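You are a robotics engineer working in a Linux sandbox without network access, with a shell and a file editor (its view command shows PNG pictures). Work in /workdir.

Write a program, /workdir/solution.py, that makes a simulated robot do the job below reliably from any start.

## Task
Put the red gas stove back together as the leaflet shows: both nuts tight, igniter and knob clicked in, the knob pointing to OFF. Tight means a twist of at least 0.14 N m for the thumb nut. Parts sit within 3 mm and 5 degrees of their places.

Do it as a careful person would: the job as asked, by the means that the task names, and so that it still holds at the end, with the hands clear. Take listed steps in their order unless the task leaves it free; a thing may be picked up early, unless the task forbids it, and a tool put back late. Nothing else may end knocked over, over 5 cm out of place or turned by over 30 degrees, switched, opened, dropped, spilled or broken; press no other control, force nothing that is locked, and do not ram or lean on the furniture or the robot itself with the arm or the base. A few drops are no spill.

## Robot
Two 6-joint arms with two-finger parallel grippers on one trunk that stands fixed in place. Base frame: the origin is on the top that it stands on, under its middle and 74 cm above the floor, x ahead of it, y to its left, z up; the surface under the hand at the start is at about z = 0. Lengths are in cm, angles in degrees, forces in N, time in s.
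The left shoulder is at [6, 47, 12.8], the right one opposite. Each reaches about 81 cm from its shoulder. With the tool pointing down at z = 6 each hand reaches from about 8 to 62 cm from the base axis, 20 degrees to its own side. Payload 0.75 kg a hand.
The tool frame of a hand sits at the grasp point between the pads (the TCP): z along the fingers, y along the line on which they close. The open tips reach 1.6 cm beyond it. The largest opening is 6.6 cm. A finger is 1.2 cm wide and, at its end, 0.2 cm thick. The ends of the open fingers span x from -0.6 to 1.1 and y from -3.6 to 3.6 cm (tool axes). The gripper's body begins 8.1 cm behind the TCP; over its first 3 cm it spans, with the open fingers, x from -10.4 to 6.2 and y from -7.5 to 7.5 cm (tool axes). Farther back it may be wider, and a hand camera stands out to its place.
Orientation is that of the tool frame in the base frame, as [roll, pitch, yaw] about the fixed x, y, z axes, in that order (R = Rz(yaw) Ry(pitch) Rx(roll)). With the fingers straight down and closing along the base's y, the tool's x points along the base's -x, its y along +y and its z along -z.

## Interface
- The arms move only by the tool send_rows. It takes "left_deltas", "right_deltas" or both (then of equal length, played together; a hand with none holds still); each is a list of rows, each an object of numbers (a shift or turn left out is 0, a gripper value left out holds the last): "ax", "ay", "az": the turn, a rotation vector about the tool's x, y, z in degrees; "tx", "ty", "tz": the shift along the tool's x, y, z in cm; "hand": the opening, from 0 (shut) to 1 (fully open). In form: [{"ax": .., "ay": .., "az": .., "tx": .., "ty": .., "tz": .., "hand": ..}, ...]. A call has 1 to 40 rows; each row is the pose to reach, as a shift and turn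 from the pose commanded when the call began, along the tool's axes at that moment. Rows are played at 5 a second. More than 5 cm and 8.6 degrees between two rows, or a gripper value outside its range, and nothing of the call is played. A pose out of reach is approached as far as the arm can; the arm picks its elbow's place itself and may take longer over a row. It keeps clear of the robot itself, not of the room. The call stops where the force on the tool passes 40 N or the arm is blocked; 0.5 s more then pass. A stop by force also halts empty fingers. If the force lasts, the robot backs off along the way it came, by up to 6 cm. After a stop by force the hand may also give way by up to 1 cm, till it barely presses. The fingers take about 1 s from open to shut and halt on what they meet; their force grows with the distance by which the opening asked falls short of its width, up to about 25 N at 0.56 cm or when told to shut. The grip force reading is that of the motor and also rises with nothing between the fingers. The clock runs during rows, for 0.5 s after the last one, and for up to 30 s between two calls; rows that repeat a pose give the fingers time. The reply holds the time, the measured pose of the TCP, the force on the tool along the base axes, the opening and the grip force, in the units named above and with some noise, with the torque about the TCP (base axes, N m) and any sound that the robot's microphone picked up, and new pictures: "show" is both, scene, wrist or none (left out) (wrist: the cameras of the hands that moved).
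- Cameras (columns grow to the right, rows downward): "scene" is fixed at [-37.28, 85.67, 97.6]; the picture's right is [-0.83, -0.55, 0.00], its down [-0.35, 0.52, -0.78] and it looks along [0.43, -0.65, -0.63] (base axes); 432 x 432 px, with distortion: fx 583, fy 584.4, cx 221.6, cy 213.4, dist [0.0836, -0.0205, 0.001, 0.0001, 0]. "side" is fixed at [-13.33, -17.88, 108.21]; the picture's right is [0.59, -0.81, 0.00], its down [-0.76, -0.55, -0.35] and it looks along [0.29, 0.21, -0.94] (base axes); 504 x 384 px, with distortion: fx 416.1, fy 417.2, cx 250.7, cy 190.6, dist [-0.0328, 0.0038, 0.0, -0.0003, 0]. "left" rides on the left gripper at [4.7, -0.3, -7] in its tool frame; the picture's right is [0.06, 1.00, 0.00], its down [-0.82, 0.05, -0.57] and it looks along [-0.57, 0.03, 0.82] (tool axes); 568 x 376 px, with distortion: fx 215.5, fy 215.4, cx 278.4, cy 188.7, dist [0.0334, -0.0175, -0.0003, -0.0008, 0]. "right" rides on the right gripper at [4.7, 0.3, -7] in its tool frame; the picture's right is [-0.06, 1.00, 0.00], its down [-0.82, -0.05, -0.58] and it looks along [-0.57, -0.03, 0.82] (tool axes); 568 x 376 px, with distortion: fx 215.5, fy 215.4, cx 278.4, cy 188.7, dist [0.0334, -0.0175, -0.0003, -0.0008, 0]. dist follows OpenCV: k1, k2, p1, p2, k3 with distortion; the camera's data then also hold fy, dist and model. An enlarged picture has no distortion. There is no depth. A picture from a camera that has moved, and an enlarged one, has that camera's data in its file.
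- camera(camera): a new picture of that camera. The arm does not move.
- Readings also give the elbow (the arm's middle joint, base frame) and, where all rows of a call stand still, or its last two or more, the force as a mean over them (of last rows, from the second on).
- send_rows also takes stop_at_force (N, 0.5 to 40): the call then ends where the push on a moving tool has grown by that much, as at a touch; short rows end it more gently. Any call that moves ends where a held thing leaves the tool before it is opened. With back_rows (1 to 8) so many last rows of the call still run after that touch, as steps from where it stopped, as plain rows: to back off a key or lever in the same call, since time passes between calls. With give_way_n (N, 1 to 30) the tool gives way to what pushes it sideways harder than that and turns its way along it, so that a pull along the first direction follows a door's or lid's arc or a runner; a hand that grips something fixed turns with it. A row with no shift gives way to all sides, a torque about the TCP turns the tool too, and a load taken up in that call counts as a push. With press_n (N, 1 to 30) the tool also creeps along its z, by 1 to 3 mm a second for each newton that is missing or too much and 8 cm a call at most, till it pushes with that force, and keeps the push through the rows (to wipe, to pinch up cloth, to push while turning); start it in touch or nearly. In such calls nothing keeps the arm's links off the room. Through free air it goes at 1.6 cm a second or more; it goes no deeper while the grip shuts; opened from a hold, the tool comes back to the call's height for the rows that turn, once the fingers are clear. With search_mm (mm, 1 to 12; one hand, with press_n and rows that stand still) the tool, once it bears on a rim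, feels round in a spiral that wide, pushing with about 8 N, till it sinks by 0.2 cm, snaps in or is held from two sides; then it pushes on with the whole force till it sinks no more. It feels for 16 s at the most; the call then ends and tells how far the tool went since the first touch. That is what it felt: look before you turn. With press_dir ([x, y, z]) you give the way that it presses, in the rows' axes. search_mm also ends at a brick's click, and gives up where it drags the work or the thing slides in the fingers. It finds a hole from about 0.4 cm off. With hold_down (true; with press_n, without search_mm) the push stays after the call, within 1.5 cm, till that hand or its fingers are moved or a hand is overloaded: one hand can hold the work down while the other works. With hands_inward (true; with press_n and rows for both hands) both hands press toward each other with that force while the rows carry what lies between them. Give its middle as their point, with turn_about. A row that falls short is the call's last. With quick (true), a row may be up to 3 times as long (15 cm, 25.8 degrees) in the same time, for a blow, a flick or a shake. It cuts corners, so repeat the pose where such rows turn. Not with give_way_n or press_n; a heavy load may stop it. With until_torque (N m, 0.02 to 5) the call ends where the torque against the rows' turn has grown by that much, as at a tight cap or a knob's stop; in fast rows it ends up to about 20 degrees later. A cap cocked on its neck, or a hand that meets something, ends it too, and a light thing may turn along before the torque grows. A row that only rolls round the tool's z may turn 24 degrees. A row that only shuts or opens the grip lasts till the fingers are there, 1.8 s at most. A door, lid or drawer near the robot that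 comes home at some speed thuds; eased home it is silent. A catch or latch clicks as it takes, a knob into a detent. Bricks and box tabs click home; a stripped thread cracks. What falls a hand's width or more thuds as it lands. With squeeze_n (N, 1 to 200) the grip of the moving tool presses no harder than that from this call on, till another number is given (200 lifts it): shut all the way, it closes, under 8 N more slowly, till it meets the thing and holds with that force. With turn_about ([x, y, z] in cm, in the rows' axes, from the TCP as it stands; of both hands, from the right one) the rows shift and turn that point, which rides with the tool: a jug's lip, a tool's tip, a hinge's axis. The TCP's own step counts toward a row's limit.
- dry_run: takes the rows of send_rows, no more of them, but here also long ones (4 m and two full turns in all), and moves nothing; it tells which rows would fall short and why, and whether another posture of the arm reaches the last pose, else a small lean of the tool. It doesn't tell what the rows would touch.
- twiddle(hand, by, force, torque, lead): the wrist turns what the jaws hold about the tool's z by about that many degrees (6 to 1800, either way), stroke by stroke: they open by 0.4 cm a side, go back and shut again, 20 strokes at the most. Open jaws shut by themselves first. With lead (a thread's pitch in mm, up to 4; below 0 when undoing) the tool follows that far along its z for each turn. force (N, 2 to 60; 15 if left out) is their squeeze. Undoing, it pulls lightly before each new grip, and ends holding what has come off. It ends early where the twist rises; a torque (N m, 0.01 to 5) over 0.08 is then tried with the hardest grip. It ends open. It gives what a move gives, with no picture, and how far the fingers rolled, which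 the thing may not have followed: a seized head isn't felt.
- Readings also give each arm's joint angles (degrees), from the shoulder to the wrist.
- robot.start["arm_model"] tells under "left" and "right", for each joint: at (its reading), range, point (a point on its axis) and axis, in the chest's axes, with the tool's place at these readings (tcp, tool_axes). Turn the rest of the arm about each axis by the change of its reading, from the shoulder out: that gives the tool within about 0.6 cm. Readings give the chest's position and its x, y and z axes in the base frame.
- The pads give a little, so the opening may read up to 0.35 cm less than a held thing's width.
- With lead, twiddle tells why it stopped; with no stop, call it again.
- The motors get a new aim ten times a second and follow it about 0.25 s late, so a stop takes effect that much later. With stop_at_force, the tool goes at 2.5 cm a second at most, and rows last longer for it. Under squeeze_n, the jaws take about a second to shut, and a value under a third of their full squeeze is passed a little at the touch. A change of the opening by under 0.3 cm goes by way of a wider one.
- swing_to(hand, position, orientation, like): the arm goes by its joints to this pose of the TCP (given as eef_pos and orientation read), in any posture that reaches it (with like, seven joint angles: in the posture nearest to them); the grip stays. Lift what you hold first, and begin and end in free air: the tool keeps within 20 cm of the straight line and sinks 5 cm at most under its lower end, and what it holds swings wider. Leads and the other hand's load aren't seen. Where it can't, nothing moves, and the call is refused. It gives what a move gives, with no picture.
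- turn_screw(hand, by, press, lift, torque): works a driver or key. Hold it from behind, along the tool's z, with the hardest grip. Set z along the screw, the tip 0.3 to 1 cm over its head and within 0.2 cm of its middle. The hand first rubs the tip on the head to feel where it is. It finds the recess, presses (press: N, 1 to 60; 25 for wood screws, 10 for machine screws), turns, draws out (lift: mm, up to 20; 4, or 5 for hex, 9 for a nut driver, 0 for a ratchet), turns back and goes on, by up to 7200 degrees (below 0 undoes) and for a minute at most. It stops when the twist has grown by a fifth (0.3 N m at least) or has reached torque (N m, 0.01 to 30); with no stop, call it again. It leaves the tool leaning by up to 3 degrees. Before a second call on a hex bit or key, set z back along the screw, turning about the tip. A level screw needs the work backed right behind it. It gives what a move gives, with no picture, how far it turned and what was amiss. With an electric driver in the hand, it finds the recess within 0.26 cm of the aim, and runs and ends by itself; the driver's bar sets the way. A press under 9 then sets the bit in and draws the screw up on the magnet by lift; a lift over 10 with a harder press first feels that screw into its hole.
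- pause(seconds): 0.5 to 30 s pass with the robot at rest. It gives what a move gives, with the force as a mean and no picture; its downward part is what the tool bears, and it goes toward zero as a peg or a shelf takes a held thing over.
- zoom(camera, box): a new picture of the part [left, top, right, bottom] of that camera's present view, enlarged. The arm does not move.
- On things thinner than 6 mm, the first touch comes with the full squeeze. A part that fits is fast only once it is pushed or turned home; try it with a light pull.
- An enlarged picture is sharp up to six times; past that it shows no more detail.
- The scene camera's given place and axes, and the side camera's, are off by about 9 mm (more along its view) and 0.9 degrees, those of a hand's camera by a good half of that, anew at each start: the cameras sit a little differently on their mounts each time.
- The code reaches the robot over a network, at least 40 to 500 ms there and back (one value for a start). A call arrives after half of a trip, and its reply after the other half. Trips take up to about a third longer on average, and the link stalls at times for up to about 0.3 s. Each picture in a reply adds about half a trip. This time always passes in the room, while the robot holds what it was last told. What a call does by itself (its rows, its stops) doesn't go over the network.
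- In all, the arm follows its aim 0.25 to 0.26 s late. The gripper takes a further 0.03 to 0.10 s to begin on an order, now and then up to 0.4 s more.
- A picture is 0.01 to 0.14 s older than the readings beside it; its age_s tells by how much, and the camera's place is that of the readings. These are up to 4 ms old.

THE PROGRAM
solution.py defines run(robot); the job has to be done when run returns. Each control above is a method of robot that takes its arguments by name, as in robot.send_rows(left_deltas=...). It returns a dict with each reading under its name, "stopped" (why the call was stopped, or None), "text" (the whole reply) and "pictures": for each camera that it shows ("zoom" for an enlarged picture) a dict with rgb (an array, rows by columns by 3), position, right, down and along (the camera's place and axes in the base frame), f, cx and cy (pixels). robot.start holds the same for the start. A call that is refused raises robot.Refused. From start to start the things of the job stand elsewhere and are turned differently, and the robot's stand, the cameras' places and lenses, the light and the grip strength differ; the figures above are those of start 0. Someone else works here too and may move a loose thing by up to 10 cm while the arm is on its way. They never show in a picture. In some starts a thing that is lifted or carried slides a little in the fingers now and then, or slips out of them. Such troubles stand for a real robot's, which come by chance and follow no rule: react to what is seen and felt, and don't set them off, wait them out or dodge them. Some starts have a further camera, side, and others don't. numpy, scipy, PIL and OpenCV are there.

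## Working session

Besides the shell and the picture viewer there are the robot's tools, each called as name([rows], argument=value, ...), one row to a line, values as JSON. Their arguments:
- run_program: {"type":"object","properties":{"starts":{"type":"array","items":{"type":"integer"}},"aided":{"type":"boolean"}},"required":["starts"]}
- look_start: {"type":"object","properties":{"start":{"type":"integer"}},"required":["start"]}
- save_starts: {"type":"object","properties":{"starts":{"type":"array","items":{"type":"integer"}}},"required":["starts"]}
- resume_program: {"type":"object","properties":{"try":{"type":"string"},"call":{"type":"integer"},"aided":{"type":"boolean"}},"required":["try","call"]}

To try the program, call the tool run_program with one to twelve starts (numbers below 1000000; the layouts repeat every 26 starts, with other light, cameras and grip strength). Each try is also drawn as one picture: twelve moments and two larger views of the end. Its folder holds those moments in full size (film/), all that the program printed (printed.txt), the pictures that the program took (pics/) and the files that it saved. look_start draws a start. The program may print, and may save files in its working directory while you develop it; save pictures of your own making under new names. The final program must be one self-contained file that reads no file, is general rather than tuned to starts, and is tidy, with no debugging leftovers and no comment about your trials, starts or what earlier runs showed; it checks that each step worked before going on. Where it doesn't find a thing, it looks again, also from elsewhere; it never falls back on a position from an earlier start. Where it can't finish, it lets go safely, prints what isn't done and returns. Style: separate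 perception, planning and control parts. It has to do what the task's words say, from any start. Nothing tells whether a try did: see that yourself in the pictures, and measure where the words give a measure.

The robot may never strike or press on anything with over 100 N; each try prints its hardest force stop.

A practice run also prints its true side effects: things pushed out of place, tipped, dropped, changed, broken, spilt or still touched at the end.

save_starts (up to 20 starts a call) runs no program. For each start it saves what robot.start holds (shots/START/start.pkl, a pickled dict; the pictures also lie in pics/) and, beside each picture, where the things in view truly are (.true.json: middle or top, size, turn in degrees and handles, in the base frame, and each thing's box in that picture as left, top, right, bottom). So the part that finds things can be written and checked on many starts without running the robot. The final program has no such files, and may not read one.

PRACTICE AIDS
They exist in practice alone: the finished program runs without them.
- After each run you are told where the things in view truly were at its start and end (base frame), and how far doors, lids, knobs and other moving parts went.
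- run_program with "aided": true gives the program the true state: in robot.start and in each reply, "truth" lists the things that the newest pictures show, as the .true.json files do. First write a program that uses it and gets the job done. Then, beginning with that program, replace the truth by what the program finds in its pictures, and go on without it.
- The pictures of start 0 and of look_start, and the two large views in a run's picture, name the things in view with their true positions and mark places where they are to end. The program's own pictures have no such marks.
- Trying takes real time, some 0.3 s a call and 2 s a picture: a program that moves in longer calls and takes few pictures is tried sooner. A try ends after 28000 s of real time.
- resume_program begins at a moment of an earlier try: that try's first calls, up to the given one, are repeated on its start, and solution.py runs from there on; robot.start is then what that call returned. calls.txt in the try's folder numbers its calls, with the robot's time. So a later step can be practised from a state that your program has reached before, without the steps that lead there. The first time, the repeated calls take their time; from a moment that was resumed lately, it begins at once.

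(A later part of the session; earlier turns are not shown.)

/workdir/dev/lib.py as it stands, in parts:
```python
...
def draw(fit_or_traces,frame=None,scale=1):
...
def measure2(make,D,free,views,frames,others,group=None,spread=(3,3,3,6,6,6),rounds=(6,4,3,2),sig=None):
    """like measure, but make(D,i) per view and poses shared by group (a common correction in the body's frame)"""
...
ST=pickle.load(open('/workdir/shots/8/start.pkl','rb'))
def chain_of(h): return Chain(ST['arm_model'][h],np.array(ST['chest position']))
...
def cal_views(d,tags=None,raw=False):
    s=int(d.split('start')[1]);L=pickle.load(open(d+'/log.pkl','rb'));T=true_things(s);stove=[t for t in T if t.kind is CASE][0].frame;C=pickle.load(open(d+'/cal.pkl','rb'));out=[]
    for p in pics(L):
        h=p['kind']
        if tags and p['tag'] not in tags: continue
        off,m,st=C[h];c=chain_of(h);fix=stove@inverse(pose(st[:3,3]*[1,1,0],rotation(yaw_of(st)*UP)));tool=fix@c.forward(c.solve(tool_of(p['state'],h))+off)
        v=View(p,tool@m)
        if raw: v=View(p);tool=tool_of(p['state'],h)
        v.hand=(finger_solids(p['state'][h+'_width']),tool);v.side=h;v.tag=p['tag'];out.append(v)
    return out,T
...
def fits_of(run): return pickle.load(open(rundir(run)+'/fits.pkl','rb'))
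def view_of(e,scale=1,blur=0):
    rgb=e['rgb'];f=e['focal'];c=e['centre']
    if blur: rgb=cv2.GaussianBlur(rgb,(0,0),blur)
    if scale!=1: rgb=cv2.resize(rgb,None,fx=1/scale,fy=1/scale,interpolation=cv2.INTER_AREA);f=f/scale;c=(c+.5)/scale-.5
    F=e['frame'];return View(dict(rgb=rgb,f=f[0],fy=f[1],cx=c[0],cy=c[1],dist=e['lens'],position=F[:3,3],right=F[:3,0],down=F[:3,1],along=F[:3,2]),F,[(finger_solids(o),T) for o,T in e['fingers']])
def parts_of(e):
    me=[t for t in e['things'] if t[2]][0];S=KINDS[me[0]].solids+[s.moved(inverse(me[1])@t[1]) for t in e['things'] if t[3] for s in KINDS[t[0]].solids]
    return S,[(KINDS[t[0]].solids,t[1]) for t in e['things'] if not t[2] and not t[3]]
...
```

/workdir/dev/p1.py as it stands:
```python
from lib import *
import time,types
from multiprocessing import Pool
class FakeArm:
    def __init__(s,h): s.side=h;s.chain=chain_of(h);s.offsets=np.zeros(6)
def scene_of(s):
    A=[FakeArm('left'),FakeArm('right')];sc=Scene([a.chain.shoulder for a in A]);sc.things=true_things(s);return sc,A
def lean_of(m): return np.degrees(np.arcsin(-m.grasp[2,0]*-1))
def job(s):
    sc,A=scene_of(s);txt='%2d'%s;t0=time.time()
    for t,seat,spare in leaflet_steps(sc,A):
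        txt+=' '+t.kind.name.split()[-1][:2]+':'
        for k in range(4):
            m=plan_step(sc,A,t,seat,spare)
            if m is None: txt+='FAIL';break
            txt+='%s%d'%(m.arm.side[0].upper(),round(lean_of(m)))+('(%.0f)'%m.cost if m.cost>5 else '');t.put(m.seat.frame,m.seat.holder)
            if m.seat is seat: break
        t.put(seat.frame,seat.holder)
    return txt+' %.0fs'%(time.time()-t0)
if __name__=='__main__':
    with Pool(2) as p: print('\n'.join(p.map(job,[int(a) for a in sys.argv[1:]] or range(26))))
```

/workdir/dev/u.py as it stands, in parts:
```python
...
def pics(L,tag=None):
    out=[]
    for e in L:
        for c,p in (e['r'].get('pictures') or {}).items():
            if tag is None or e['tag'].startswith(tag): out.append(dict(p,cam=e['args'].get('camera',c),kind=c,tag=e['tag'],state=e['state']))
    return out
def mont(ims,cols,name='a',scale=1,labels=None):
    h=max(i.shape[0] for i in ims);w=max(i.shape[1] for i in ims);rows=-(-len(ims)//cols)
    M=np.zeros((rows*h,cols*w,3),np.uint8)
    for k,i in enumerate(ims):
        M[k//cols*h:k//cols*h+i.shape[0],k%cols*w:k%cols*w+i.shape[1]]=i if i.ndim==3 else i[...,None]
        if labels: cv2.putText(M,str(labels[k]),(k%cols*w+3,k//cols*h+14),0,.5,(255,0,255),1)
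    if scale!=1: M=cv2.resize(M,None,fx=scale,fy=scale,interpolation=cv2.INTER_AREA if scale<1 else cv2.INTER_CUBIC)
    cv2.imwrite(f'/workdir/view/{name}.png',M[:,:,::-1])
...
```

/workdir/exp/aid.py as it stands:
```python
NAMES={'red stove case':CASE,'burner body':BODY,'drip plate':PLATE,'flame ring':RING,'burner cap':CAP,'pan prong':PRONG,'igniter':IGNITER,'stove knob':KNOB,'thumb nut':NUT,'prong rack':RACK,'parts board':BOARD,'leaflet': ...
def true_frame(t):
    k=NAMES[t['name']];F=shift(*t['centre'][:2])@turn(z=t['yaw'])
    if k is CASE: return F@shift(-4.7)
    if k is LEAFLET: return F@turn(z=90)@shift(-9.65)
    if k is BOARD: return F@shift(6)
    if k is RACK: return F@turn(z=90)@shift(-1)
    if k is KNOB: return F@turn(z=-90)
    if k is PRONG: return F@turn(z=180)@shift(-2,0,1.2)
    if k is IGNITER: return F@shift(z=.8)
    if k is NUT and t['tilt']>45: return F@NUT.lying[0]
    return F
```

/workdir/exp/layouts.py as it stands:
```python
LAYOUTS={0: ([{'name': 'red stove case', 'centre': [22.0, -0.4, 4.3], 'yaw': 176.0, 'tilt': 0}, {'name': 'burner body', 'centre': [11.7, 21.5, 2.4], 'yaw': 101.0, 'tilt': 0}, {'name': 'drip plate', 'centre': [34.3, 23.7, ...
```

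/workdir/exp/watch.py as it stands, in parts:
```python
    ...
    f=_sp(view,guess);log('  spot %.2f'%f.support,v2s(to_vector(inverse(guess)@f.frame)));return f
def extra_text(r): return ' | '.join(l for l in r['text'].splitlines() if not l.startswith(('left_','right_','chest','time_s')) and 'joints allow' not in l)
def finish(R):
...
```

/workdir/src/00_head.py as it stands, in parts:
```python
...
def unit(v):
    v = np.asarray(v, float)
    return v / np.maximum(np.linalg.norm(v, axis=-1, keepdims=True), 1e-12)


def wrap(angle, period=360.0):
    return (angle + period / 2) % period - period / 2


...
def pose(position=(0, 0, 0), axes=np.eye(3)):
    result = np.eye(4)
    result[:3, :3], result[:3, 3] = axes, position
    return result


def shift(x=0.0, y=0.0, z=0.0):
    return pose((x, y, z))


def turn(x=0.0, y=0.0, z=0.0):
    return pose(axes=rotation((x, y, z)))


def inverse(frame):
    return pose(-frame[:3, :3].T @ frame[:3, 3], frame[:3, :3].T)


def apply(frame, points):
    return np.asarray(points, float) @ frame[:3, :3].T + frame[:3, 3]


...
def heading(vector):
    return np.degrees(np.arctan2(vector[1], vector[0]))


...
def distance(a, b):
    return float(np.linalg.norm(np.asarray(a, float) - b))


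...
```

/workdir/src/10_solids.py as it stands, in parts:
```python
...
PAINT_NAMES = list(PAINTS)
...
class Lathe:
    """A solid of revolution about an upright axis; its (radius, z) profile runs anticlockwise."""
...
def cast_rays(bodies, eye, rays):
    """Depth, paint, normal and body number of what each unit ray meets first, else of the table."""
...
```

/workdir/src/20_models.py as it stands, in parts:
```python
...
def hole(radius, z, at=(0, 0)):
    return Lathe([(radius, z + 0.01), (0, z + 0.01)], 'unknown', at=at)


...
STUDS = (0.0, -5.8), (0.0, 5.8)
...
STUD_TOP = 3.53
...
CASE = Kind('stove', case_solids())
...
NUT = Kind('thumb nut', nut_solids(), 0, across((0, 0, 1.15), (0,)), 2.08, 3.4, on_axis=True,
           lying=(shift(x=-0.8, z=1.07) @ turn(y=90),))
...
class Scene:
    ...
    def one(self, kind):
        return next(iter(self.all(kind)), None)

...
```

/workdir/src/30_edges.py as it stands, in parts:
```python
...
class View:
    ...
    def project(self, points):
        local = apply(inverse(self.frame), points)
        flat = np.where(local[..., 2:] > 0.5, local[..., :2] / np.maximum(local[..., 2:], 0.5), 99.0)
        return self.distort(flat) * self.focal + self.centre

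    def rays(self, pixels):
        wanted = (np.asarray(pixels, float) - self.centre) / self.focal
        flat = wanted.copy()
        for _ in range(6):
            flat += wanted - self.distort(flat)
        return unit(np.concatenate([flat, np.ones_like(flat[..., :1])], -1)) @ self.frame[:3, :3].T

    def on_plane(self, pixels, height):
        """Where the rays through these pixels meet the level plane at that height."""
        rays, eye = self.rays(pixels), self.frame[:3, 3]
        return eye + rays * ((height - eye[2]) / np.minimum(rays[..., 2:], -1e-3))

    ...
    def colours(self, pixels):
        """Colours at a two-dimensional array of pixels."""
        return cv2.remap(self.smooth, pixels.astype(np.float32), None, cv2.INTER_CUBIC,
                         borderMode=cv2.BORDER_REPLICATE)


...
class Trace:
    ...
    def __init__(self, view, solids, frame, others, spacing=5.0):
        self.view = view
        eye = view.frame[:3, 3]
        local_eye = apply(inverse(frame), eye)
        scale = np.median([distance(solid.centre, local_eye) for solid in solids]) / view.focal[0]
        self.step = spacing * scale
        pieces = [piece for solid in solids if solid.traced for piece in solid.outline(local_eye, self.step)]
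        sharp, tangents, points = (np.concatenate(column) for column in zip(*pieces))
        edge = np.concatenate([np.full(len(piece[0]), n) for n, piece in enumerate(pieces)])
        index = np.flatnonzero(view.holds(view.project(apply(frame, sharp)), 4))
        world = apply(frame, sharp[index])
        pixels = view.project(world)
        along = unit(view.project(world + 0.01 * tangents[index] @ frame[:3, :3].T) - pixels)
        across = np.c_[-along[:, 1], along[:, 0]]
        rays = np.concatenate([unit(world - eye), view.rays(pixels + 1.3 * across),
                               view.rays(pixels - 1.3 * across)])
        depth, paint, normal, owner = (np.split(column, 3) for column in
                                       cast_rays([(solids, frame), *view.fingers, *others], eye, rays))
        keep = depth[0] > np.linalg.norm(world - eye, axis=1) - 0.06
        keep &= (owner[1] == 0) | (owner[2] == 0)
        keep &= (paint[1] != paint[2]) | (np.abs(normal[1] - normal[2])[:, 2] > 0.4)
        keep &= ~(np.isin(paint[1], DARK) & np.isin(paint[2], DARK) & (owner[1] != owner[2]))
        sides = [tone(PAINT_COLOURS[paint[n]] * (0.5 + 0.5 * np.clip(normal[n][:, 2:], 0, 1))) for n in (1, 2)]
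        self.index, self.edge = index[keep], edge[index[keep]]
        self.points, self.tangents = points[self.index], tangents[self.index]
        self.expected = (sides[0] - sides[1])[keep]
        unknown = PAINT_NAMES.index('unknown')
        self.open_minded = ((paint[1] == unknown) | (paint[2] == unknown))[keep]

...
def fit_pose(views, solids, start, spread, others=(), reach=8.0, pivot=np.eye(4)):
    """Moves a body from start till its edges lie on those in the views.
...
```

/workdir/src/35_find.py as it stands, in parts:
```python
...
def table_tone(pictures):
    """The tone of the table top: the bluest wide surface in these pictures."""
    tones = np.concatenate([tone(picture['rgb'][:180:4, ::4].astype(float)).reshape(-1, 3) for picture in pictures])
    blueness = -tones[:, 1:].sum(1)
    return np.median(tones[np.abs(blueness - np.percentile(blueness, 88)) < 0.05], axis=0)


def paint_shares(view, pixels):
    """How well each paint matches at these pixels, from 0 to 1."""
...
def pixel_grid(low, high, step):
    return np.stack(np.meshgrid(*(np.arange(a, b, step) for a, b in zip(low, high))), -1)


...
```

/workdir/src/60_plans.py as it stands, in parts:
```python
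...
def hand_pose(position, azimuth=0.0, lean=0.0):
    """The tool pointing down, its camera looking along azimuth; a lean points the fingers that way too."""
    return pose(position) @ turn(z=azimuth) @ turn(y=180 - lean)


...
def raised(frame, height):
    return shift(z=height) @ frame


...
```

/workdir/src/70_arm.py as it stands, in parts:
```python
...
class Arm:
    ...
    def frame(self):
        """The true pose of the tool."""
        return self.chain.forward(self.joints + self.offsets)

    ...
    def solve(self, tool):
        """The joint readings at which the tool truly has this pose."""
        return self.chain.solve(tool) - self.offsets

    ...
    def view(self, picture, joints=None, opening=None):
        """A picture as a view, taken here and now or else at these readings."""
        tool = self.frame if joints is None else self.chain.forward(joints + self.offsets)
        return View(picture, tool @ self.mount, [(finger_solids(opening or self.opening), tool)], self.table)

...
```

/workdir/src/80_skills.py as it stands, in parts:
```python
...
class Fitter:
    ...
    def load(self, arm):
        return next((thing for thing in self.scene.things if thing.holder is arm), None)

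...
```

```bash
cd /workdir/dev && cat > t2.py <<'EOF'
from lib import *
import collections,re
C=collections.Counter();ex={}
for d in sorted(glob.glob('/workdir/runs/01[5-7]_*')):
    L=pickle.load(open(d+'/log.pkl','rb'))
    for e in L:
        t=' | '.join(l for l in e['r']['text'].splitlines() if not l.startswith(('left_','right_','chest','time_s')) and 'joints allow' not in l)
        k=e['name']+': '+re.sub(r'-?[\d.]+','N',t).replace('left','S').replace('right','S')
        k=re.sub(r'pics/\S+','P',k)
        C[k]+=1;ex[k]=(t,e['r'].get('stopped'))
for k,n in C.most_common(40): print(n,ex[k][0][:420],'##',(ex[k][1] or '')[:60])
EOF
OMP_NUM_THREADS=1 python3 t2.py; cat n1.py; cat ../exp/layouts.py | cut -c1-600
```

```text
from lib import *
def mk(D,i=0):
    r,z1,z2,z3,R,h,rt=[D[k] for k in ('r','z1','z2','z3','R','h','rt')]
    return [Lathe([(h,0),(r,0),(r,z1),(R,z2),(R,z3),(rt,1.6),(h,1.6),(h,0)],'brass'),hole(h,1.6),Lathe([(0,-.01),(h,-.01)],'unknown')]
D=dict(r=.72,z1=.35,z2=.65,z3=1.5,R=1.07,h=.33,rt=.9)
V=[];F=[]
for run,ns in (('015_start136',(23,24,21)),('017_start144',(48,49,46))):
    for e in fits_of(run):
        if e['n'] in ns:
            v=view_of(e);m=apply(e['fit'],NUT.middle);best=None
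            R=[shift(z=1.6)@turn(y=180),np.eye(4)]+[turn(z=a)@NUT.lying[0] for a in range(0,360,20)]
            fs=[fit_pose([v],mk(D),shift(*m[:2])@r,(.3,.3,.3,6,6,6),[],24 if v.enlarged else 6) for r in R]
            k=np.argsort([-f.support for f in fs]);print(e['n'],[(int(j),round(fs[j].support,2)) for j in k[:4]]);V.append(v);F.append(fs[k[0]].frame)
D,fits=measure2(mk,D,list(D),V,F,[[]]*len(V),spread=(.3,.3,.3,6,6,6),sig={k:.1 for k in D})
ims=[]
for f,v in zip(fits,V):
    s=1 if v.enlarged else 4;im=draw(f,scale=s)[0];u=(v.project(apply(f.frame,NUT.middle))*s).astype(int);ims.append(cv2.resize(im[max(u[1]-130,0):u[1]+130,max(u[0]-150,0):u[0]+150],None,fx=1.5,fy=1.5))
mont(ims,3)
LAYOUTS={0: ([{'name': 'red stove case', 'centre': [22.0, -0.4, 4.3], 'yaw': 176.0, 'tilt': 0}, {'name': 'burner body', 'centre': [11.7, 21.5, 2.4], 'yaw': 101.0, 'tilt': 0}, {'name': 'drip plate', 'centre': [34.3, 23.7, 1.0], 'yaw': 83.0, 'tilt': 0}, {'name': 'flame ring', 'centre': [17.6, 37.9, 0.9], 'yaw': -160.0, 'tilt': 0}, {'name': 'burner cap', 'centre': [37.5, -43.3, 0.8], 'yaw': 95.0, 'tilt': 0}, {'name': 'pan prong', 'centre': [36.4, -24.3, 3.4], 'yaw': -180.0, 'tilt': 0}, {'name': 'pan prong', 'centre': [36.4, -28.3, 3.4], 'yaw': -180.0, 'tilt': 0}, {'name': 'pan prong', 'centre': [Traceback (most recent call last):
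  File "/workdir/dev/t2.py", line 5, in <module>
    L=pickle.load(open(d+'/log.pkl','rb'))
                  ~~~~^^^^^^^^^^^^^^^^^^^
FileNotFoundError: [Errno 2] No such file or directory: '/workdir/runs/016_start137/log.pkl'
```

```bash
cd /workdir/dev && sed -i "s#L=pickle.load(open(d+'/log.pkl','rb'))#L=pickle.load(open(d+'/log.pkl','rb')) if os.path.exists(d+'/log.pkl') else []#" t2.py && OMP_NUM_THREADS=1 python3 t2.py
```

```text
5370  ## 
997 stops so far: 1, the hardest at 40 N ## 
703 1.85 times; it has an f, cx and cy of its own ## 
139 taken ## 
49  ## 
30 stopped in row 4 (left hand): the torque grew by the amount asked; the commanded pose is now the measured one ## stopped in row 4 (left hand): the torque grew by the amount 
26 heard: snap ## 
13 stopped in row 8 (right hand): the held thing left the tool; the commanded pose is now the measured one ## stopped in row 8 (right hand): the held thing left the tool;
10 left hand out of reach, approached as far as the arm can: row 2 (row 2: the arm would meet the robot's body; short by 0.5 cm and 0.0 degrees) | stops so far: 1, the hardest at 40 N ## 
9 stops so far: 1, the hardest at 40 N ## 
8 stops so far: 1, the hardest at 40 N | stopped in row 5 (left hand): the torque grew by the amount asked; the commanded pose is now the measured one ## stopped in row 5 (left hand): the torque grew by the amount 
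6 stops so far: 1, the hardest at 40 N | stopped in row 5 (left hand): the force on the tool passed its limit at 40 N (the readings are from after the stop); the commanded pose is now the measured one ## stopped in row 5 (left hand): the force on the tool passed i
1 left hand out of reach, approached as far as the arm can: row 25 (row 25: the arm would meet the robot's body; short by 0.6 cm and 2.0 degrees) | stops so far: 2, the hardest at 40 N | stopped in row 26 (left hand): the arm was blocked (arm near the robot's body); the commanded pose is now the measured one ## stopped in row 26 (left hand): the arm was blocked (arm near
1 right hand out of reach, approached as far as the arm can: row 1 (row 1: the arm can't take that pose from this posture; short by 0.0 cm and 3.0 degrees) ## 
1 stops so far: 1, the hardest at 40 N | stopped in row 7 (left hand): the held thing left the tool; the commanded pose is now the measured one ## stopped in row 7 (left hand): the held thing left the tool; 
```

```bash
cd /workdir/dev && cat > n5.py <<'EOF'
from lib import *
ims=[];lab=[]
for run,ns in (('015_start136',(23,24,21,22)),('017_start144',(48,49,46,47))):
    for e in fits_of(run):
        if e['n'] in ns:
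            v=view_of(e);u=v.project(apply(e['fit'],NUT.middle));r=1.9*v.focal[0]/distance(v.frame[:3,3],e['fit'][:3,3])
            M=np.array([[130/r,0,130-u[0]*130/r],[0,130/r,130-u[1]*130/r]])
            ims.append(cv2.warpAffine(v.rgb,M,(260,260),flags=cv2.INTER_CUBIC));lab.append('%d %s f%.0f'%(e['n'],e['name'],v.focal[0]))
mont(ims,4,labels=lab)
for s in (11,25): print([t for t in LAYOUTS[s][0] if 'nut' in t['name']])
EOF
OMP_NUM_THREADS=1 python3 n5.py; grep -h "recover" ../runs/01[5-7]*/dev.txt | cut -c1-120 | head -40; OMP_NUM_THREADS=1 python3 p1.py
```

```text
[{'name': 'thumb nut', 'centre': [26.5, -28.1, 1.0], 'yaw': -93.0, 'tilt': 90}, {'name': 'thumb nut', 'centre': [36.1, -50.8, 0.8], 'yaw': 110.0, 'tilt': 0}]
[{'name': 'thumb nut', 'centre': [24.1, -19.4, 1.0], 'yaw': -77.0, 'tilt': 90}, {'name': 'thumb nut', 'centre': [20.1, -25.9, 0.8], 'yaw': 91.0, 'tilt': 0}]
 242   582 recover nut TRUE [-0.   5.9  3.7] foot 2.9 yaw 30 tilt 0
 252   608 recover nut TRUE [-0.1  7.1  4.9] foot 4.1 yaw 27 tilt 3
 247   705 recover nut TRUE [-0.   5.8  3.7] foot 2.9 yaw -141 tilt 0
 257   730 recover nut TRUE [-0.   5.8  6. ] foot 5.1 yaw -140 tilt 6
 149   422 recover nut TRUE [ 0.  -5.8  3.7] foot 2.9 yaw 4 tilt 0
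 147   453 recover nut TRUE [-0.  -5.8  3.7] foot 2.9 yaw -102 tilt 0
 156   480 recover nut TRUE [-0.1 -5.7  5.7] foot 4.8 yaw -109 tilt 6
 161   491 recover nut TRUE [-0.  -5.8  3.7] foot 2.9 yaw -96 tilt 0
 172   542 recover nut TRUE [ 0.1 -5.8  3.7] foot 2.9 yaw -95 tilt 0
  66   265 recover body TRUE [ -0.2 -30.2   4.4] foot 2.0 yaw -99 tilt 0
  60   200 recover nut TRUE [-7.7 19.7  2.4] foot 1.6 yaw 10 tilt 1
 104   319 recover nut TRUE [-0.5 -4.4  3.9] foot 2.5 yaw -77 tilt 90
 232   954 recover nut TRUE [-0.5 -4.4  3.9] foot 2.5 yaw -77 tilt 90
 145   358 recover nut TRUE [-0.  -5.8  3.7] foot 2.9 yaw -32 tilt 0
 155   379 recover nut TRUE [-0.  -5.8  5.5] foot 4.6 yaw -34 tilt 5
 144   384 recover nut TRUE [ 0.  -5.8  3.9] foot 3.0 yaw -66 tilt 0
 165   483 recover nut TRUE [ 0.  -5.8  3.7] foot 2.9 yaw 151 tilt 0
 141   352 recover nut TRUE [ 0.  -5.8  3.7] foot 2.9 yaw 108 tilt 0
 152   375 recover nut TRUE [-0.  -5.8  6. ] foot 5.0 yaw 109 tilt 8
 283   819 recover nut TRUE [-0.   5.9  3.7] foot 2.9 yaw -151 tilt 0
 293   854 recover nut TRUE [-0.1  5.7  5.3] foot 4.4 yaw -134 tilt 5
 397  1039 recover plate TRUE [0.8 0.6 8.2] foot 6.7 yaw -88 tilt 3
    self.recover(thing, home)
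  File "solution.py", line 1880, in recover
 171   443 recover nut TRUE [ 15.9 -14.4   3.4] foot 2.6 yaw -87 tilt 1
 377   923 recover plate TRUE [-0.4 -1.   7.6] foot 6.2 yaw -87 tilt 2
 511  1190 recover plate TRUE [-0.6 -0.9  8.3] foot 7.0 yaw -88 tilt 2
 529  1233 recover plate TRUE [50.   1.7  1. ] foot 0.0 yaw 6 tilt 0
 553  1304 recover ring TRUE [37.2 26.2  0.9] foot 0.0 yaw 121 tilt 0
 557  1316 recover ring TRUE [37.2 26.2  0.9] foot 0.0 yaw 121 tilt 0
 561  1327 recover ring TRUE [37.2 26.2  0.9] foot 0.0 yaw 121 tilt 0
 565  1338 recover ring TRUE [37.2 26.2  0.9] foot 0.0 yaw 121 tilt 0
  89   293 recover nut TRUE [ 0.1 -5.9  4.4] foot 3.5 yaw 161 tilt 1
 497  1269 recover prong TRUE [-3.9  4.5  9.3] foot 6.4 yaw 137 tilt 12
 382   976 recover plate TRUE [0.4 0.5 8.1] foot 7.0 yaw 7 tilt 0
 403  1030 recover plate TRUE [-41.1   0.    1. ] foot 0.0 yaw 92 tilt 0
 454  1042 recover prong TRUE [-6.   4.5  8.5] foot 6.3 yaw 133 tilt 0
 395   944 recover prong TRUE [-5.5 -5.9  8.5] foot 6.3 yaw -135 tilt 0
  87   334 recover nut TRUE [-0.  -5.7  4.2] foot 3.4 yaw -124 tilt 0
 346   949 recover plate TRUE [-28.6   4.4   1. ] foot 0.0 yaw 13 tilt 0
 0 ig:R0 bo:L0 nu:R0 nu:R0 pl:L0 ri:L0 ca:R0 pr:R-16 pr:R0 pr:R0 pr:R0 kn:R0 6s
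 1 ig:R0 bo:R0 nu:R0 nu:R0 pl:L-24 ri:L-32(6) ca:R0 pr:R0 pr:R0 pr:R0 pr:R0 kn:R0 10s
 2 ig:R0 bo:L0 nu:R0 nu:R0L0 pl:L0 ri:L0 ca:L0 pr:R0L8 pr:R0L8 pr:R0L-24 pr:R0 kn:R24 24s
 3 ig:R0 bo:L-8 nu:R0 nu:R0 pl:L0 ri:L-8 ca:R0 pr:R-16 pr:R-8 pr:R0 pr:R0 kn:R0L-8 17s
 4 ig:R-24 bo:L0 nu:R0L0 nu:L0 pl:L0 ri:L0 ca:L-16 pr:R-8L0 pr:R-8L0 pr:R-8L0 pr:R-8 kn:R0 25s
 5 ig:R-16 bo:L0 nu:R-8L0 nu:L0 pl:L0 ri:L0 ca:R-32(6) pr:R-16L0 pr:R-16L0 pr:R-16L0 pr:R-16 kn:R0 56s
 6 ig:R0 bo:L-24 nu:R0 nu:R0 pl:L-16 ri:R-8 ca:R0 pr:R-16 pr:R0 pr:R0 pr:R0 kn:R0L0 19s
 7 ig:R0 bo:R0 nu:R0 nu:R0 pl:L0 ri:L-16 ca:R0 pr:R-8 pr:R0 pr:R0 pr:R0 kn:R32(8) 18s
 8 ig:R0 bo:L0 nu:R0 nu:R0L0 pl:L0 ri:L0 ca:L0 pr:R-32(7) pr:R0L0 pr:R-8 pr:R0 kn:R0 24s
 9 ig:R-8 bo:L0 nu:R0 nu:R0L0 pl:L0 ri:L0 ca:R-8 pr:R-32(6) pr:R16 pr:R0 pr:R0 kn:R24 20s
10 ig:R-8 bo:L0 nu:L0 nu:R0 pl:L0 ri:L0 ca:L-8 pr:L16 pr:R0L0 pr:R-8 pr:R0 kn:R-24 10s
11 ig:R0 bo:L-8 nu:FAIL nu:R0 pl:L0 ri:L-8 ca:R0 pr:R8 pr:R0 pr:R0 pr:R0 kn:R0 31s
12 ig:R0 bo:L-16 nu:R0 nu:FAIL pl:L0 ri:L-16 ca:R0 pr:R-24(7) pr:R0R16 pr:R0 pr:R0 kn:R0 19s
13 ig:R-8 bo:L0 nu:R0L0 nu:R0L0 pl:L0 ri:L0 ca:R-24 pr:R0L0 pr:R0L0 pr:R0L0 pr:R0 kn:R0 43s
14 ig:R0 bo:L0 nu:R0 nu:R0 pl:L0 ri:L0 ca:R0 pr:R0 pr:R0 pr:R0 pr:R0 kn:R0 9s
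15 ig:R0 bo:L-8 nu:R0 nu:L0 pl:L0 ri:L8 ca:R0 pr:R-16 pr:R0 pr:R0 pr:R0 kn:L-24 9s
16 ig:R-24 bo:L0 nu:R-8L0 nu:R24L0 pl:L0 ri:L0 ca:L16 pr:R-16L0 pr:R-16L0 pr:R-16L0 pr:R-16 kn:L0 46s
17 ig:R0 bo:L0 nu:L0 nu:R0L0 pl:L0 ri:L0 ca:L-8 pr:R0L0 pr:R0L0 pr:R-16 pr:R0 kn:R0 34s
18 ig:R0 bo:L0 nu:R0 nu:R0L0 pl:L0 ri:L0 ca:R-8 pr:R24 pr:R24 pr:R0 pr:R0 kn:R8 23s
19 ig:R0 bo:L0 nu:R0 nu:L0 pl:L0 ri:L0 ca:R0 pr:R-24 pr:R-16 pr:R0 pr:R0 kn:R0 8s
20 ig:R0 bo:R0 nu:R8L0 nu:R0 pl:L0 ri:L-8 ca:R0 pr:R16 pr:R8 pr:R0 pr:R0 kn:R0 32s
21 ig:R-8 bo:L0 nu:R-8L0 nu:R0L0 pl:L0 ri:L8 ca:R-16 pr:R0L0 pr:R0L0 pr:R0L-8 pr:R0 kn:R0 47s
22 ig:R0 bo:L-8 nu:R0 nu:FAIL pl:L0 ri:L-8 ca:R0 pr:R8L0 pr:R8 pr:R0 pr:R0 kn:R0 18s
23 ig:R-32(6) bo:L0 nu:R0L0 nu:R0L0 pl:L0 ri:L0 ca:L0 pr:R-16L0 pr:R-16L0 pr:R-16L0 pr:R-16 kn:R0 32s
24 ig:R-16 bo:L0 nu:R0L0 nu:L0 pl:L0 ri:L0 ca:R-24(5) pr:R-8L0 pr:R-8L0 pr:R-8L-8 pr:R-8 kn:R0 27s
25 ig:R-16 bo:L0 nu:FAIL nu:R0 pl:L0 ri:L0 ca:L-16 pr:R0L-16 pr:R0L16 pr:R0L-24 pr:R0 kn:R0L0 45s
```

View /workdir/view/a.png

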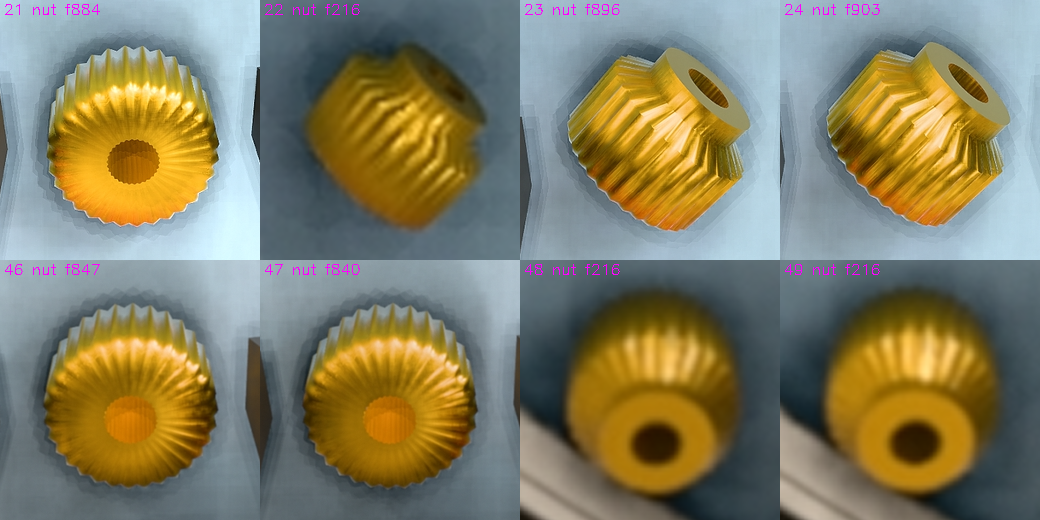

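```bash
cd /workdir/dev && cat > n6.py <<'EOF'
from lib import *
import time
def mk(r=.73,z1=.35,z2=.62,z3=1.5,R=1.06,h=.33):
    return [Lathe([(h,0),(r,0),(r,z1),(R,z2),(R,z3),(h,1.6),(h,0)],'brass'),hole(h,1.6),Lathe([(0,-.01),(h,-.01)],'unknown')]
S=mk()
def overlap(view,solids,frame,others):
    c=view.project(apply(frame,NUT.skin));lo,hi=c.min(0),c.max(0);pad=.2*(hi-lo);px=pixel_grid(lo-pad,hi+pad,(hi-lo).max()/30).reshape(-1,2)
    _,paint,_,owner=cast_rays([(solids,frame),*view.fingers,*others],view.frame[:3,3],view.rays(px))
    sh=paint_shares(view,px);seen=sh[:,PAINT_NAMES.index('brass')]>sh[:,0];ok=(owner<=0)&(paint!=PAINT_NAMES.index('unknown'))
    return ((owner==0)&seen&ok).sum()/(((owner==0)|seen)&ok).sum()
ims=[]
for run,ns in (('015_start136',(23,24,21,22,20)),('017_start144',(48,49,46,47,45))):
    L=load(run);tb=table_tone([p for p in pics(L)[:4] if 'rgb' in p])
    for e in fits_of(run):
        if e['n'] in ns and 'nut' in e['name']:
          for sc in ((1,2,3) if e['focal'][0]>450 else (1,)):
            v=view_of(e,sc);v.table=tb;m=v.project(apply(e['fit'],NUT.middle));t0=time.time();O=parts_of(e)[1]
            R=[np.eye(4),shift(z=1.6)@turn(y=180)]+[turn(z=a)@NUT.lying[0] for a in range(0,360,30)];fs=[]
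            for r in R:
                mid=apply(r,NUT.middle);st=pose(v.on_plane(m,mid[2])-mid)@r
                fs.append(fit_pose([v],S,st,(.3,.3,.1,.5,.5,12),O,v.focal[0]/40,pivot=inverse(st)@pose(apply(st,NUT.middle))))
            k=np.argsort([-f.support for f in fs]);print(e['n'],sc,[(int(j),round(fs[j].support,2),round(float(overlap(v,S,fs[j].frame,O)),2),round(fs[j].frame[2,3]-R[j][2,3],2)) for j in k[:4]],'%.1fs'%(time.time()-t0))
EOF
OMP_NUM_THREADS=1 python3 n6.py | sed 's/np.float64//g'
```

```text
20 1 [(0, 0.85, 0.93, (-0.01)), (4, 0.75, 0.86, (-0.0)), (7, 0.71, 0.74, (0.03)), (3, 0.7, 0.83, (0.0))] 0.8s
21 1 [(0, 0.65, 0.94, (0.05)), (4, 0.37, 0.9, (-0.0)), (3, 0.35, 0.89, (0.05)), (9, 0.31, 0.87, (0.37))] 2.7s
21 2 [(0, 0.69, 0.93, (-0.02)), (4, 0.55, 0.91, (0.0)), (5, 0.5, 0.89, (0.07)), (8, 0.5, 0.81, (0.08))] 1.5s
21 3 [(0, 0.77, 0.93, (0.03)), (3, 0.66, 0.87, (-0.01)), (2, 0.64, 0.85, (0.07)), (9, 0.64, 0.87, (0.04))] 1.3s
22 1 [(3, 0.77, 0.9, (0.05)), (2, 0.74, 0.89, (-0.01)), (11, 0.64, 0.86, (0.01)), (4, 0.63, 0.85, (0.01))] 0.8s
23 1 [(6, 0.48, 0.86, (-0.34)), (5, 0.44, 0.81, (-0.62)), (2, 0.37, 0.83, (-0.27)), (0, 0.34, 0.86, (-0.34))] 2.6s
23 2 [(0, 0.52, 0.86, (-0.13)), (6, 0.51, 0.88, (-0.13)), (5, 0.51, 0.86, (-0.18)), (2, 0.48, 0.83, (-0.13))] 1.4s
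23 3 [(5, 0.63, 0.85, (-0.12)), (6, 0.62, 0.88, (-0.07)), (2, 0.59, 0.9, (-0.06)), (0, 0.52, 0.83, (0.06))] 1.2s
24 1 [(3, 0.5, 0.87, (-0.3)), (2, 0.45, 0.86, (-0.35)), (6, 0.4, 0.87, (-0.23)), (5, 0.39, 0.82, (-0.59))] 2.4s
24 2 [(3, 0.61, 0.87, (-0.25)), (2, 0.6, 0.89, (-0.18)), (11, 0.5, 0.89, (-0.14)), (6, 0.49, 0.88, (-0.06))] 1.4s
24 3 [(3, 0.67, 0.9, (-0.18)), (6, 0.62, 0.88, (-0.02)), (5, 0.58, 0.86, (-0.09)), (11, 0.57, 0.89, (-0.02))] 1.1s
45 1 [(0, 0.8, 0.92, (-0.03)), (8, 0.67, 0.77, (0.01)), (9, 0.62, 0.76, (0.01)), (4, 0.52, 0.87, (-0.01))] 0.8s
46 1 [(0, 0.53, 0.93, (-0.08)), (12, 0.29, 0.88, (0.3)), (9, 0.28, 0.85, (0.26)), (3, 0.28, 0.87, (0.02))] 2.7s
46 2 [(0, 0.74, 0.93, (-0.1)), (3, 0.5, 0.88, (-0.02)), (4, 0.46, 0.9, (-0.04)), (9, 0.46, 0.85, (0.09))] 1.5s
46 3 [(0, 0.72, 0.92, (0.01)), (3, 0.68, 0.89, (0.0)), (6, 0.61, 0.89, (-0.05)), (12, 0.56, 0.88, (0.1))] 1.3s
47 1 [(0, 0.51, 0.93, (-0.07)), (10, 0.29, 0.87, (0.17)), (3, 0.29, 0.86, (-0.01)), (12, 0.29, 0.87, (0.32))] 2.7s
47 2 [(0, 0.71, 0.93, (-0.0)), (3, 0.49, 0.87, (-0.02)), (9, 0.45, 0.85, (0.12)), (4, 0.45, 0.88, (-0.02))] 1.4s
47 3 [(0, 0.7, 0.92, (0.02)), (3, 0.61, 0.89, (0.05)), (5, 0.58, 0.89, (-0.03)), (12, 0.56, 0.88, (0.12))] 0.9s
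48 1 [(1, 0.7, 0.88, (-0.01)), (2, 0.6, 0.87, (-0.01)), (13, 0.58, 0.8, (-0.01)), (0, 0.58, 0.83, (-0.0))] 0.8s
49 1 [(1, 0.67, 0.88, (-0.02)), (0, 0.58, 0.82, (-0.0)), (5, 0.58, 0.86, (-0.0)), (13, 0.57, 0.8, (0.01))] 0.9s
```

```bash
cd /workdir/dev && cat > n7.py <<'EOF'
from lib import *
import time
src=open('/workdir/src/30_edges.py').read().replace("keep &= (paint[1] != paint[2]) | (np.abs(normal[1] - normal[2])[:, 2] > 0.4)","keep &= (paint[1] != paint[2])")
import lib;exec(src,lib.__dict__);from lib import *
def mk(D,i=0):
    r,z1,z2,z3,R,h,rt=[D[k] for k in ('r','z1','z2','z3','R','h','rt')]
    return [Lathe([(h,0),(r,0),(r,z1),(R,z2),(R,z3),(rt,1.6),(h,1.6),(h,0)],'brass'),hole(h,1.6),Lathe([(0,-.01),(h,-.01)],'unknown')]
D=dict(r=.73,z1=.35,z2=.62,z3=1.5,R=1.06,h=.33,rt=.6)
for rep in range(2):
  S=mk(D);V=[];F=[]
  for run,ns in (('015_start136',(23,24,21,22,20)),('017_start144',(48,49,46,47,45))):
    for e in fits_of(run):
        if e['n'] in ns and 'nut' in e['name']:
            v=view_of(e,2 if e['focal'][0]>450 else 1);m=v.project(apply(e['fit'],NUT.middle));t0=time.time();O=parts_of(e)[1]
            R=[np.eye(4),shift(z=1.6)@turn(y=180)]+[turn(z=a)@NUT.lying[0] for a in range(0,360,30)];fs=[]
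            for r in R:
                mid=apply(r,NUT.middle);st=pose(v.on_plane(m,mid[2])-mid)@r
                fs.append(fit_pose([v],S,st,(.3,.3,.1,.5,.5,12),O,v.focal[0]/40,pivot=inverse(st)@pose(apply(st,NUT.middle))))
            k=np.argsort([-f.support for f in fs]);print(e['n'],' '.join('(%d %.2f z%.2f y%.0f)'%(j,fs[j].support,fs[j].frame[2,3]-R[j][2,3],heading(fs[j].frame[:3,2])) for j in k[:4]),'%.1fs'%(time.time()-t0))
            V.append(v);F.append(fs[k[0]].frame)
  D,fits=measure2(mk,D,list(D),V,F,[[]]*len(V),spread=(.3,.3,.3,2,2,2),sig={k:.1 for k in D})
ims=[]
for f,v in zip(fits,V):
    s=2 if v.focal[0]>300 else 4;im=draw(f,scale=s)[0];u=(v.project(apply(f.frame,NUT.middle))*s).astype(int);ims.append(im[max(u[1]-130,0):u[1]+130,max(u[0]-130,0):u[0]+130])
mont(ims,5)
EOF
OMP_NUM_THREADS=1 python3 n7.py | sed 's/np.float64//g'
```

```text
20 (0 0.87 z0.03 y68) (8 0.78 z0.00 y170) (7 0.74 z0.02 y141) (4 0.74 z-0.00 y58) 0.9s
21 (0 0.77 z-0.02 y-111) (4 0.57 z0.00 y59) (11 0.54 z0.15 y-82) (5 0.52 z0.08 y86) 1.4s
22 (2 0.82 z-0.00 y15) (3 0.78 z0.03 y20) (1 0.67 z0.02 y-159) (8 0.65 z0.00 y-179) 0.8s
23 (6 0.57 z-0.14 y112) (5 0.56 z-0.18 y101) (0 0.54 z-0.14 y130) (11 0.52 z-0.07 y-95) 1.3s
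24 (3 0.66 z-0.25 y20) (2 0.65 z-0.19 y17) (5 0.56 z-0.12 y98) (11 0.52 z-0.13 y-102) 1.4s
45 (0 0.82 z-0.02 y123) (9 0.70 z0.01 y-159) (1 0.63 z-0.01 y11) (8 0.57 z0.01 y-177) 0.8s
46 (0 0.80 z-0.08 y-12) (4 0.52 z-0.03 y63) (6 0.50 z-0.07 y121) (3 0.50 z0.03 y38) 1.5s
47 (0 0.78 z0.02 y60) (4 0.51 z-0.02 y62) (9 0.49 z0.13 y-146) (6 0.48 z-0.05 y121) 1.6s
48 (1 0.87 z-0.01 y-84) (0 0.70 z0.00 y40) (13 0.62 z-0.00 y-25) (6 0.61 z0.02 y115) 0.9s
49 (1 0.79 z-0.02 y-35) (5 0.64 z0.00 y94) (0 0.63 z-0.02 y40) (13 0.61 z0.02 y-33) 1.0s
r=0.712(0.009) z1=0.235(0.040) z2=0.923(0.019) z3=1.447(0.013) R=1.071(0.009) h=0.322(0.004) rt=0.600(0.100) | rms 0.32 [0.8  0.78 0.68 0.43 0.56 0.7  0.76 0.74 0.73 0.73]
20 (0 0.89 z0.01 y-151) (3 0.78 z0.01 y37) (4 0.77 z0.01 y57) (8 0.77 z0.01 y174) 0.9s
21 (0 0.90 z0.18 y-92) (4 0.50 z0.19 y60) (3 0.46 z-0.02 y32) (5 0.46 z0.07 y85) 1.5s
22 (3 0.77 z0.04 y21) (2 0.73 z-0.01 y17) (0 0.69 z0.02 y-66) (4 0.67 z-0.01 y64) 1.0s
23 (6 0.64 z-0.10 y112) (1 0.54 z0.03 y36) (5 0.53 z-0.14 y106) (0 0.52 z-0.03 y-159) 1.7s
24 (3 0.68 z-0.11 y19) (6 0.62 z-0.14 y114) (0 0.57 z-0.06 y103) (11 0.53 z-0.01 y-103) 1.7s
45 (0 0.83 z-0.01 y-175) (9 0.65 z0.00 y-157) (8 0.57 z0.01 y-177) (7 0.56 z-0.00 y153) 0.9s
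46 (0 0.89 z0.04 y-48) (4 0.46 z0.02 y63) (5 0.46 z0.17 y91) (3 0.44 z0.00 y39) 1.6s
47 (0 0.90 z-0.00 y-82) (3 0.47 z0.09 y38) (6 0.44 z0.07 y122) (5 0.41 z0.21 y91) 1.7s
48 (1 0.86 z0.00 y-117) (8 0.67 z-0.02 y178) (13 0.62 z0.02 y-23) (0 0.62 z-0.01 y35) 1.1s
49 (1 0.80 z-0.01 y-154) (5 0.67 z0.01 y92) (0 0.62 z-0.02 y53) (2 0.62 z-0.03 y3) 0.9s
r=0.706(0.009) z1=0.152(0.035) z2=0.999(0.021) z3=1.428(0.013) R=1.073(0.009) h=0.320(0.004) rt=0.600(0.100) | rms 0.31 [0.85 0.81 0.58 0.39 0.59 0.66 0.78 0.76 0.72 0.72]
```

View /workdir/view/a.png

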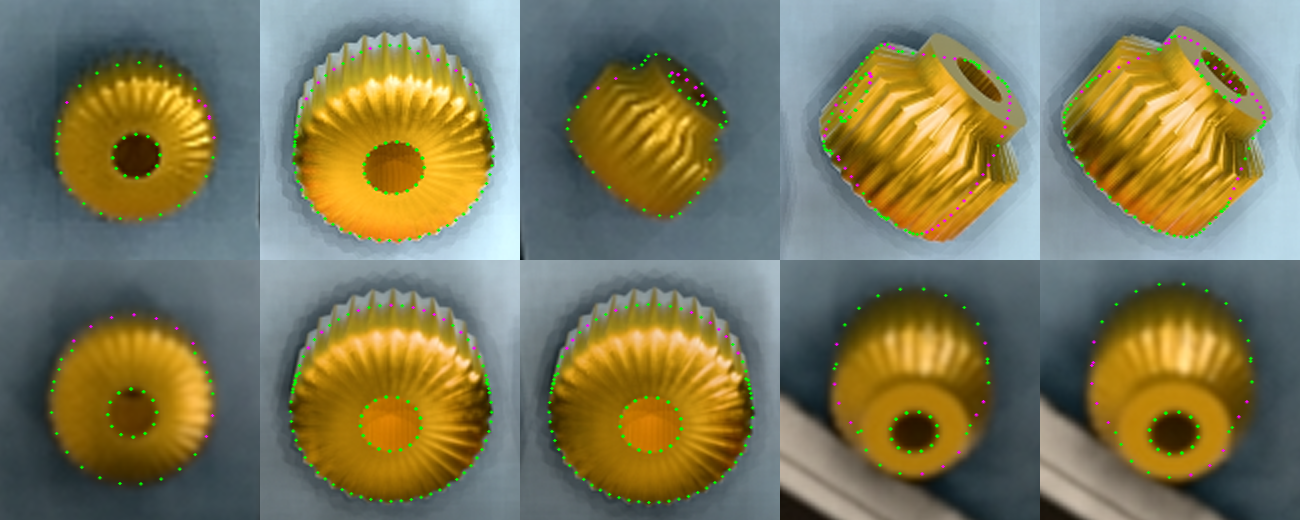

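```bash
cd /workdir/dev && cat > n8.py <<'EOF'
from lib import *
def grain(view, point, radius):
    middle=view.project(point);span=radius*view.focal[0]/distance(view.frame[:3,3],point)
    px=pixel_grid(middle-span,middle+span,span/15);grey=view.colours(px)[...,:2].sum(2)
    gy,gx=np.gradient(grey);ok=np.linalg.norm(px-middle,axis=2)<span
    g=(gx+1j*gy)[ok];s=(g*g/(np.abs(g)+1e-6)).sum()/np.abs(g).sum()
    a=np.angle(s)/2;along=np.array([-np.sin(a),np.cos(a)]);ends=view.on_plane([middle-3*along,middle+3*along],point[2])
    return abs(s),wrap(heading(ends[1]-ends[0]),180)
out=[]
for d in sorted(glob.glob('/workdir/runs/01[57]_*')):
    if not os.path.exists(d+'/fits.pkl'): continue
    for e in pickle.load(open(d+'/fits.pkl','rb')):
        if e['name']=='nut' and e['fit'][2,3]<1:
            v=view_of(e);m=apply(e['fit'],NUT.middle);m=m+.7*unit(v.frame[:3,3]-m)
            c,a=grain(v,m,.6);out.append((c,a,d[-12:],e['n'],int(v.focal[0]),e['support']))
for z in (0,1):
    o=sorted([x for x in out if (x[4]>450)==z],reverse=True);print(len(o),'median %.2f'%np.median([x[0] for x in o]))
    for x in o[:9]: print('%.2f %.0f %s %d f%d sup %.2f'%x)
EOF
OMP_NUM_THREADS=1 python3 n8.py
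```

```text
66 median 0.18
0.68 12 015_start136 22 f215 sup 0.64
0.34 -46 017_start144 49 f215 sup 0.48
0.33 -89 015_start134 25 f215 sup 0.82
0.32 -45 017_start144 48 f215 sup 0.48
0.30 -84 017_start148 50 f215 sup 0.86
0.30 66 017_start151 34 f215 sup 0.80
0.29 -87 017_start151 25 f215 sup 0.87
0.29 87 017_start135 24 f215 sup 0.89
0.29 57 017_start156 21 f215 sup 0.03
57 median 0.11
0.63 16 015_start136 24 f903 sup 0.34
0.62 16 015_start136 23 f896 sup 0.32
0.38 78 017_start151 21 f884 sup 0.72
0.26 -49 017_start146 21 f821 sup 0.72
0.24 -24 017_start135 21 f847 sup 0.69
0.24 -89 015_start131 22 f923 sup 0.76
0.19 -83 015_start138 22 f913 sup 0.78
0.17 -84 017_start151 61 f893 sup 0.75
0.17 -43 015_start140 21 f846 sup 0.74
```

```bash
cd /workdir/dev && cat > p3.py <<'EOF'
from p1 import *
print(ST['arm_model']['right']['range'], chain_of('right').links)
for s in range(26):
    sc,A=scene_of(s);st=sc.one(CASE);txt='%2d'%s
    for stud in STUDS:
        p=apply(st.frame,(*stud,STUD_TOP+.85));o=[]
        for a in A:
            r=np.hypot(*(p-a.chain.shoulder)[:2]);az=heading(p-a.chain.shoulder)
            o.append((r,[a.chain.solve(raised(hand_pose(p,az,l)@pose(-NUT.pad),h))[2] for l,h in ((0,0),(0,2.5),(3,2.5),(6,2.5))]))
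        r,e=min(o);txt+='  r %.1f elbow %s'%(r,np.round(e))
    print(txt)
EOF
OMP_NUM_THREADS=1 python3 p3.py
```

```text
[[-175.0, 175.0], [-104.0, 70.0], [0.0, 0.0], [2.0, 178.0], [-175.0, 175.0], [-105.0, 126.0], [-175.0, 175.0]] (30.593700331931082, 30.001349969626368, 19.980650640056748)
 0  r 47.0 elbow [73. 71. 74. 78.]  r 45.3 elbow [78. 76. 79. 82.]
 1  r 41.9 elbow [87. 85. 88. 91.]  r 36.1 elbow [102. 100. 102. 105.]
 2  r 51.3 elbow [59. 56. 60. 64.]  r 55.6 elbow [39. 36. 42. 47.]
 3  r 55.3 elbow [41. 38. 44. 49.]  r 50.7 elbow [61. 58. 62. 66.]
 4  r 42.1 elbow [87. 85. 88. 91.]  r 49.2 elbow [66. 64. 67. 71.]
 5  r 31.2 elbow [113. 110. 113. 115.]  r 37.0 elbow [100.  97. 100. 102.]
 6  r 55.4 elbow [41. 37. 43. 48.]  r 46.8 elbow [74. 72. 75. 78.]
 7  r 49.6 elbow [65. 62. 66. 70.]  r 43.4 elbow [83. 81. 84. 87.]
 8  r 47.1 elbow [73. 70. 74. 77.]  r 53.4 elbow [50. 47. 52. 57.]
 9  r 49.9 elbow [64. 61. 65. 69.]  r 38.3 elbow [96. 94. 97. 99.]
10  r 38.6 elbow [96. 94. 96. 99.]  r 48.9 elbow [67. 65. 68. 72.]
11  r 37.7 elbow [ 98.  96.  98. 101.]  r 48.2 elbow [69. 67. 71. 74.]
12  r 52.7 elbow [53. 50. 55. 59.]  r 58.8 elbow [14.  0. 21. 30.]
13  r 42.5 elbow [86. 84. 87. 90.]  r 48.9 elbow [67. 64. 68. 72.]
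14  r 40.6 elbow [91. 89. 92. 94.]  r 50.4 elbow [62. 59. 63. 67.]
15  r 53.9 elbow [48. 45. 50. 54.]  r 49.2 elbow [66. 64. 67. 71.]
16  r 38.9 elbow [95. 93. 96. 98.]  r 46.1 elbow [76. 74. 77. 80.]
17  r 49.0 elbow [67. 64. 68. 72.]  r 57.9 elbow [24. 18. 28. 36.]
18  r 47.1 elbow [73. 71. 74. 77.]  r 52.8 elbow [53. 50. 54. 59.]
19  r 48.9 elbow [67. 65. 68. 72.]  r 38.8 elbow [95. 93. 96. 98.]
20  r 51.0 elbow [60. 57. 61. 65.]  r 56.3 elbow [36. 32. 38. 44.]
21  r 43.6 elbow [83. 81. 84. 87.]  r 49.8 elbow [64. 62. 65. 69.]
22  r 51.5 elbow [58. 55. 59. 63.]  r 59.3 elbow [ 0.  0. 15. 26.]
23  r 39.3 elbow [94. 92. 95. 97.]  r 47.6 elbow [71. 69. 72. 76.]
24  r 44.1 elbow [82. 79. 82. 85.]  r 50.9 elbow [60. 58. 62. 65.]
25  r 57.6 elbow [27. 21. 30. 37.]  r 52.1 elbow [55. 53. 57. 61.]
```

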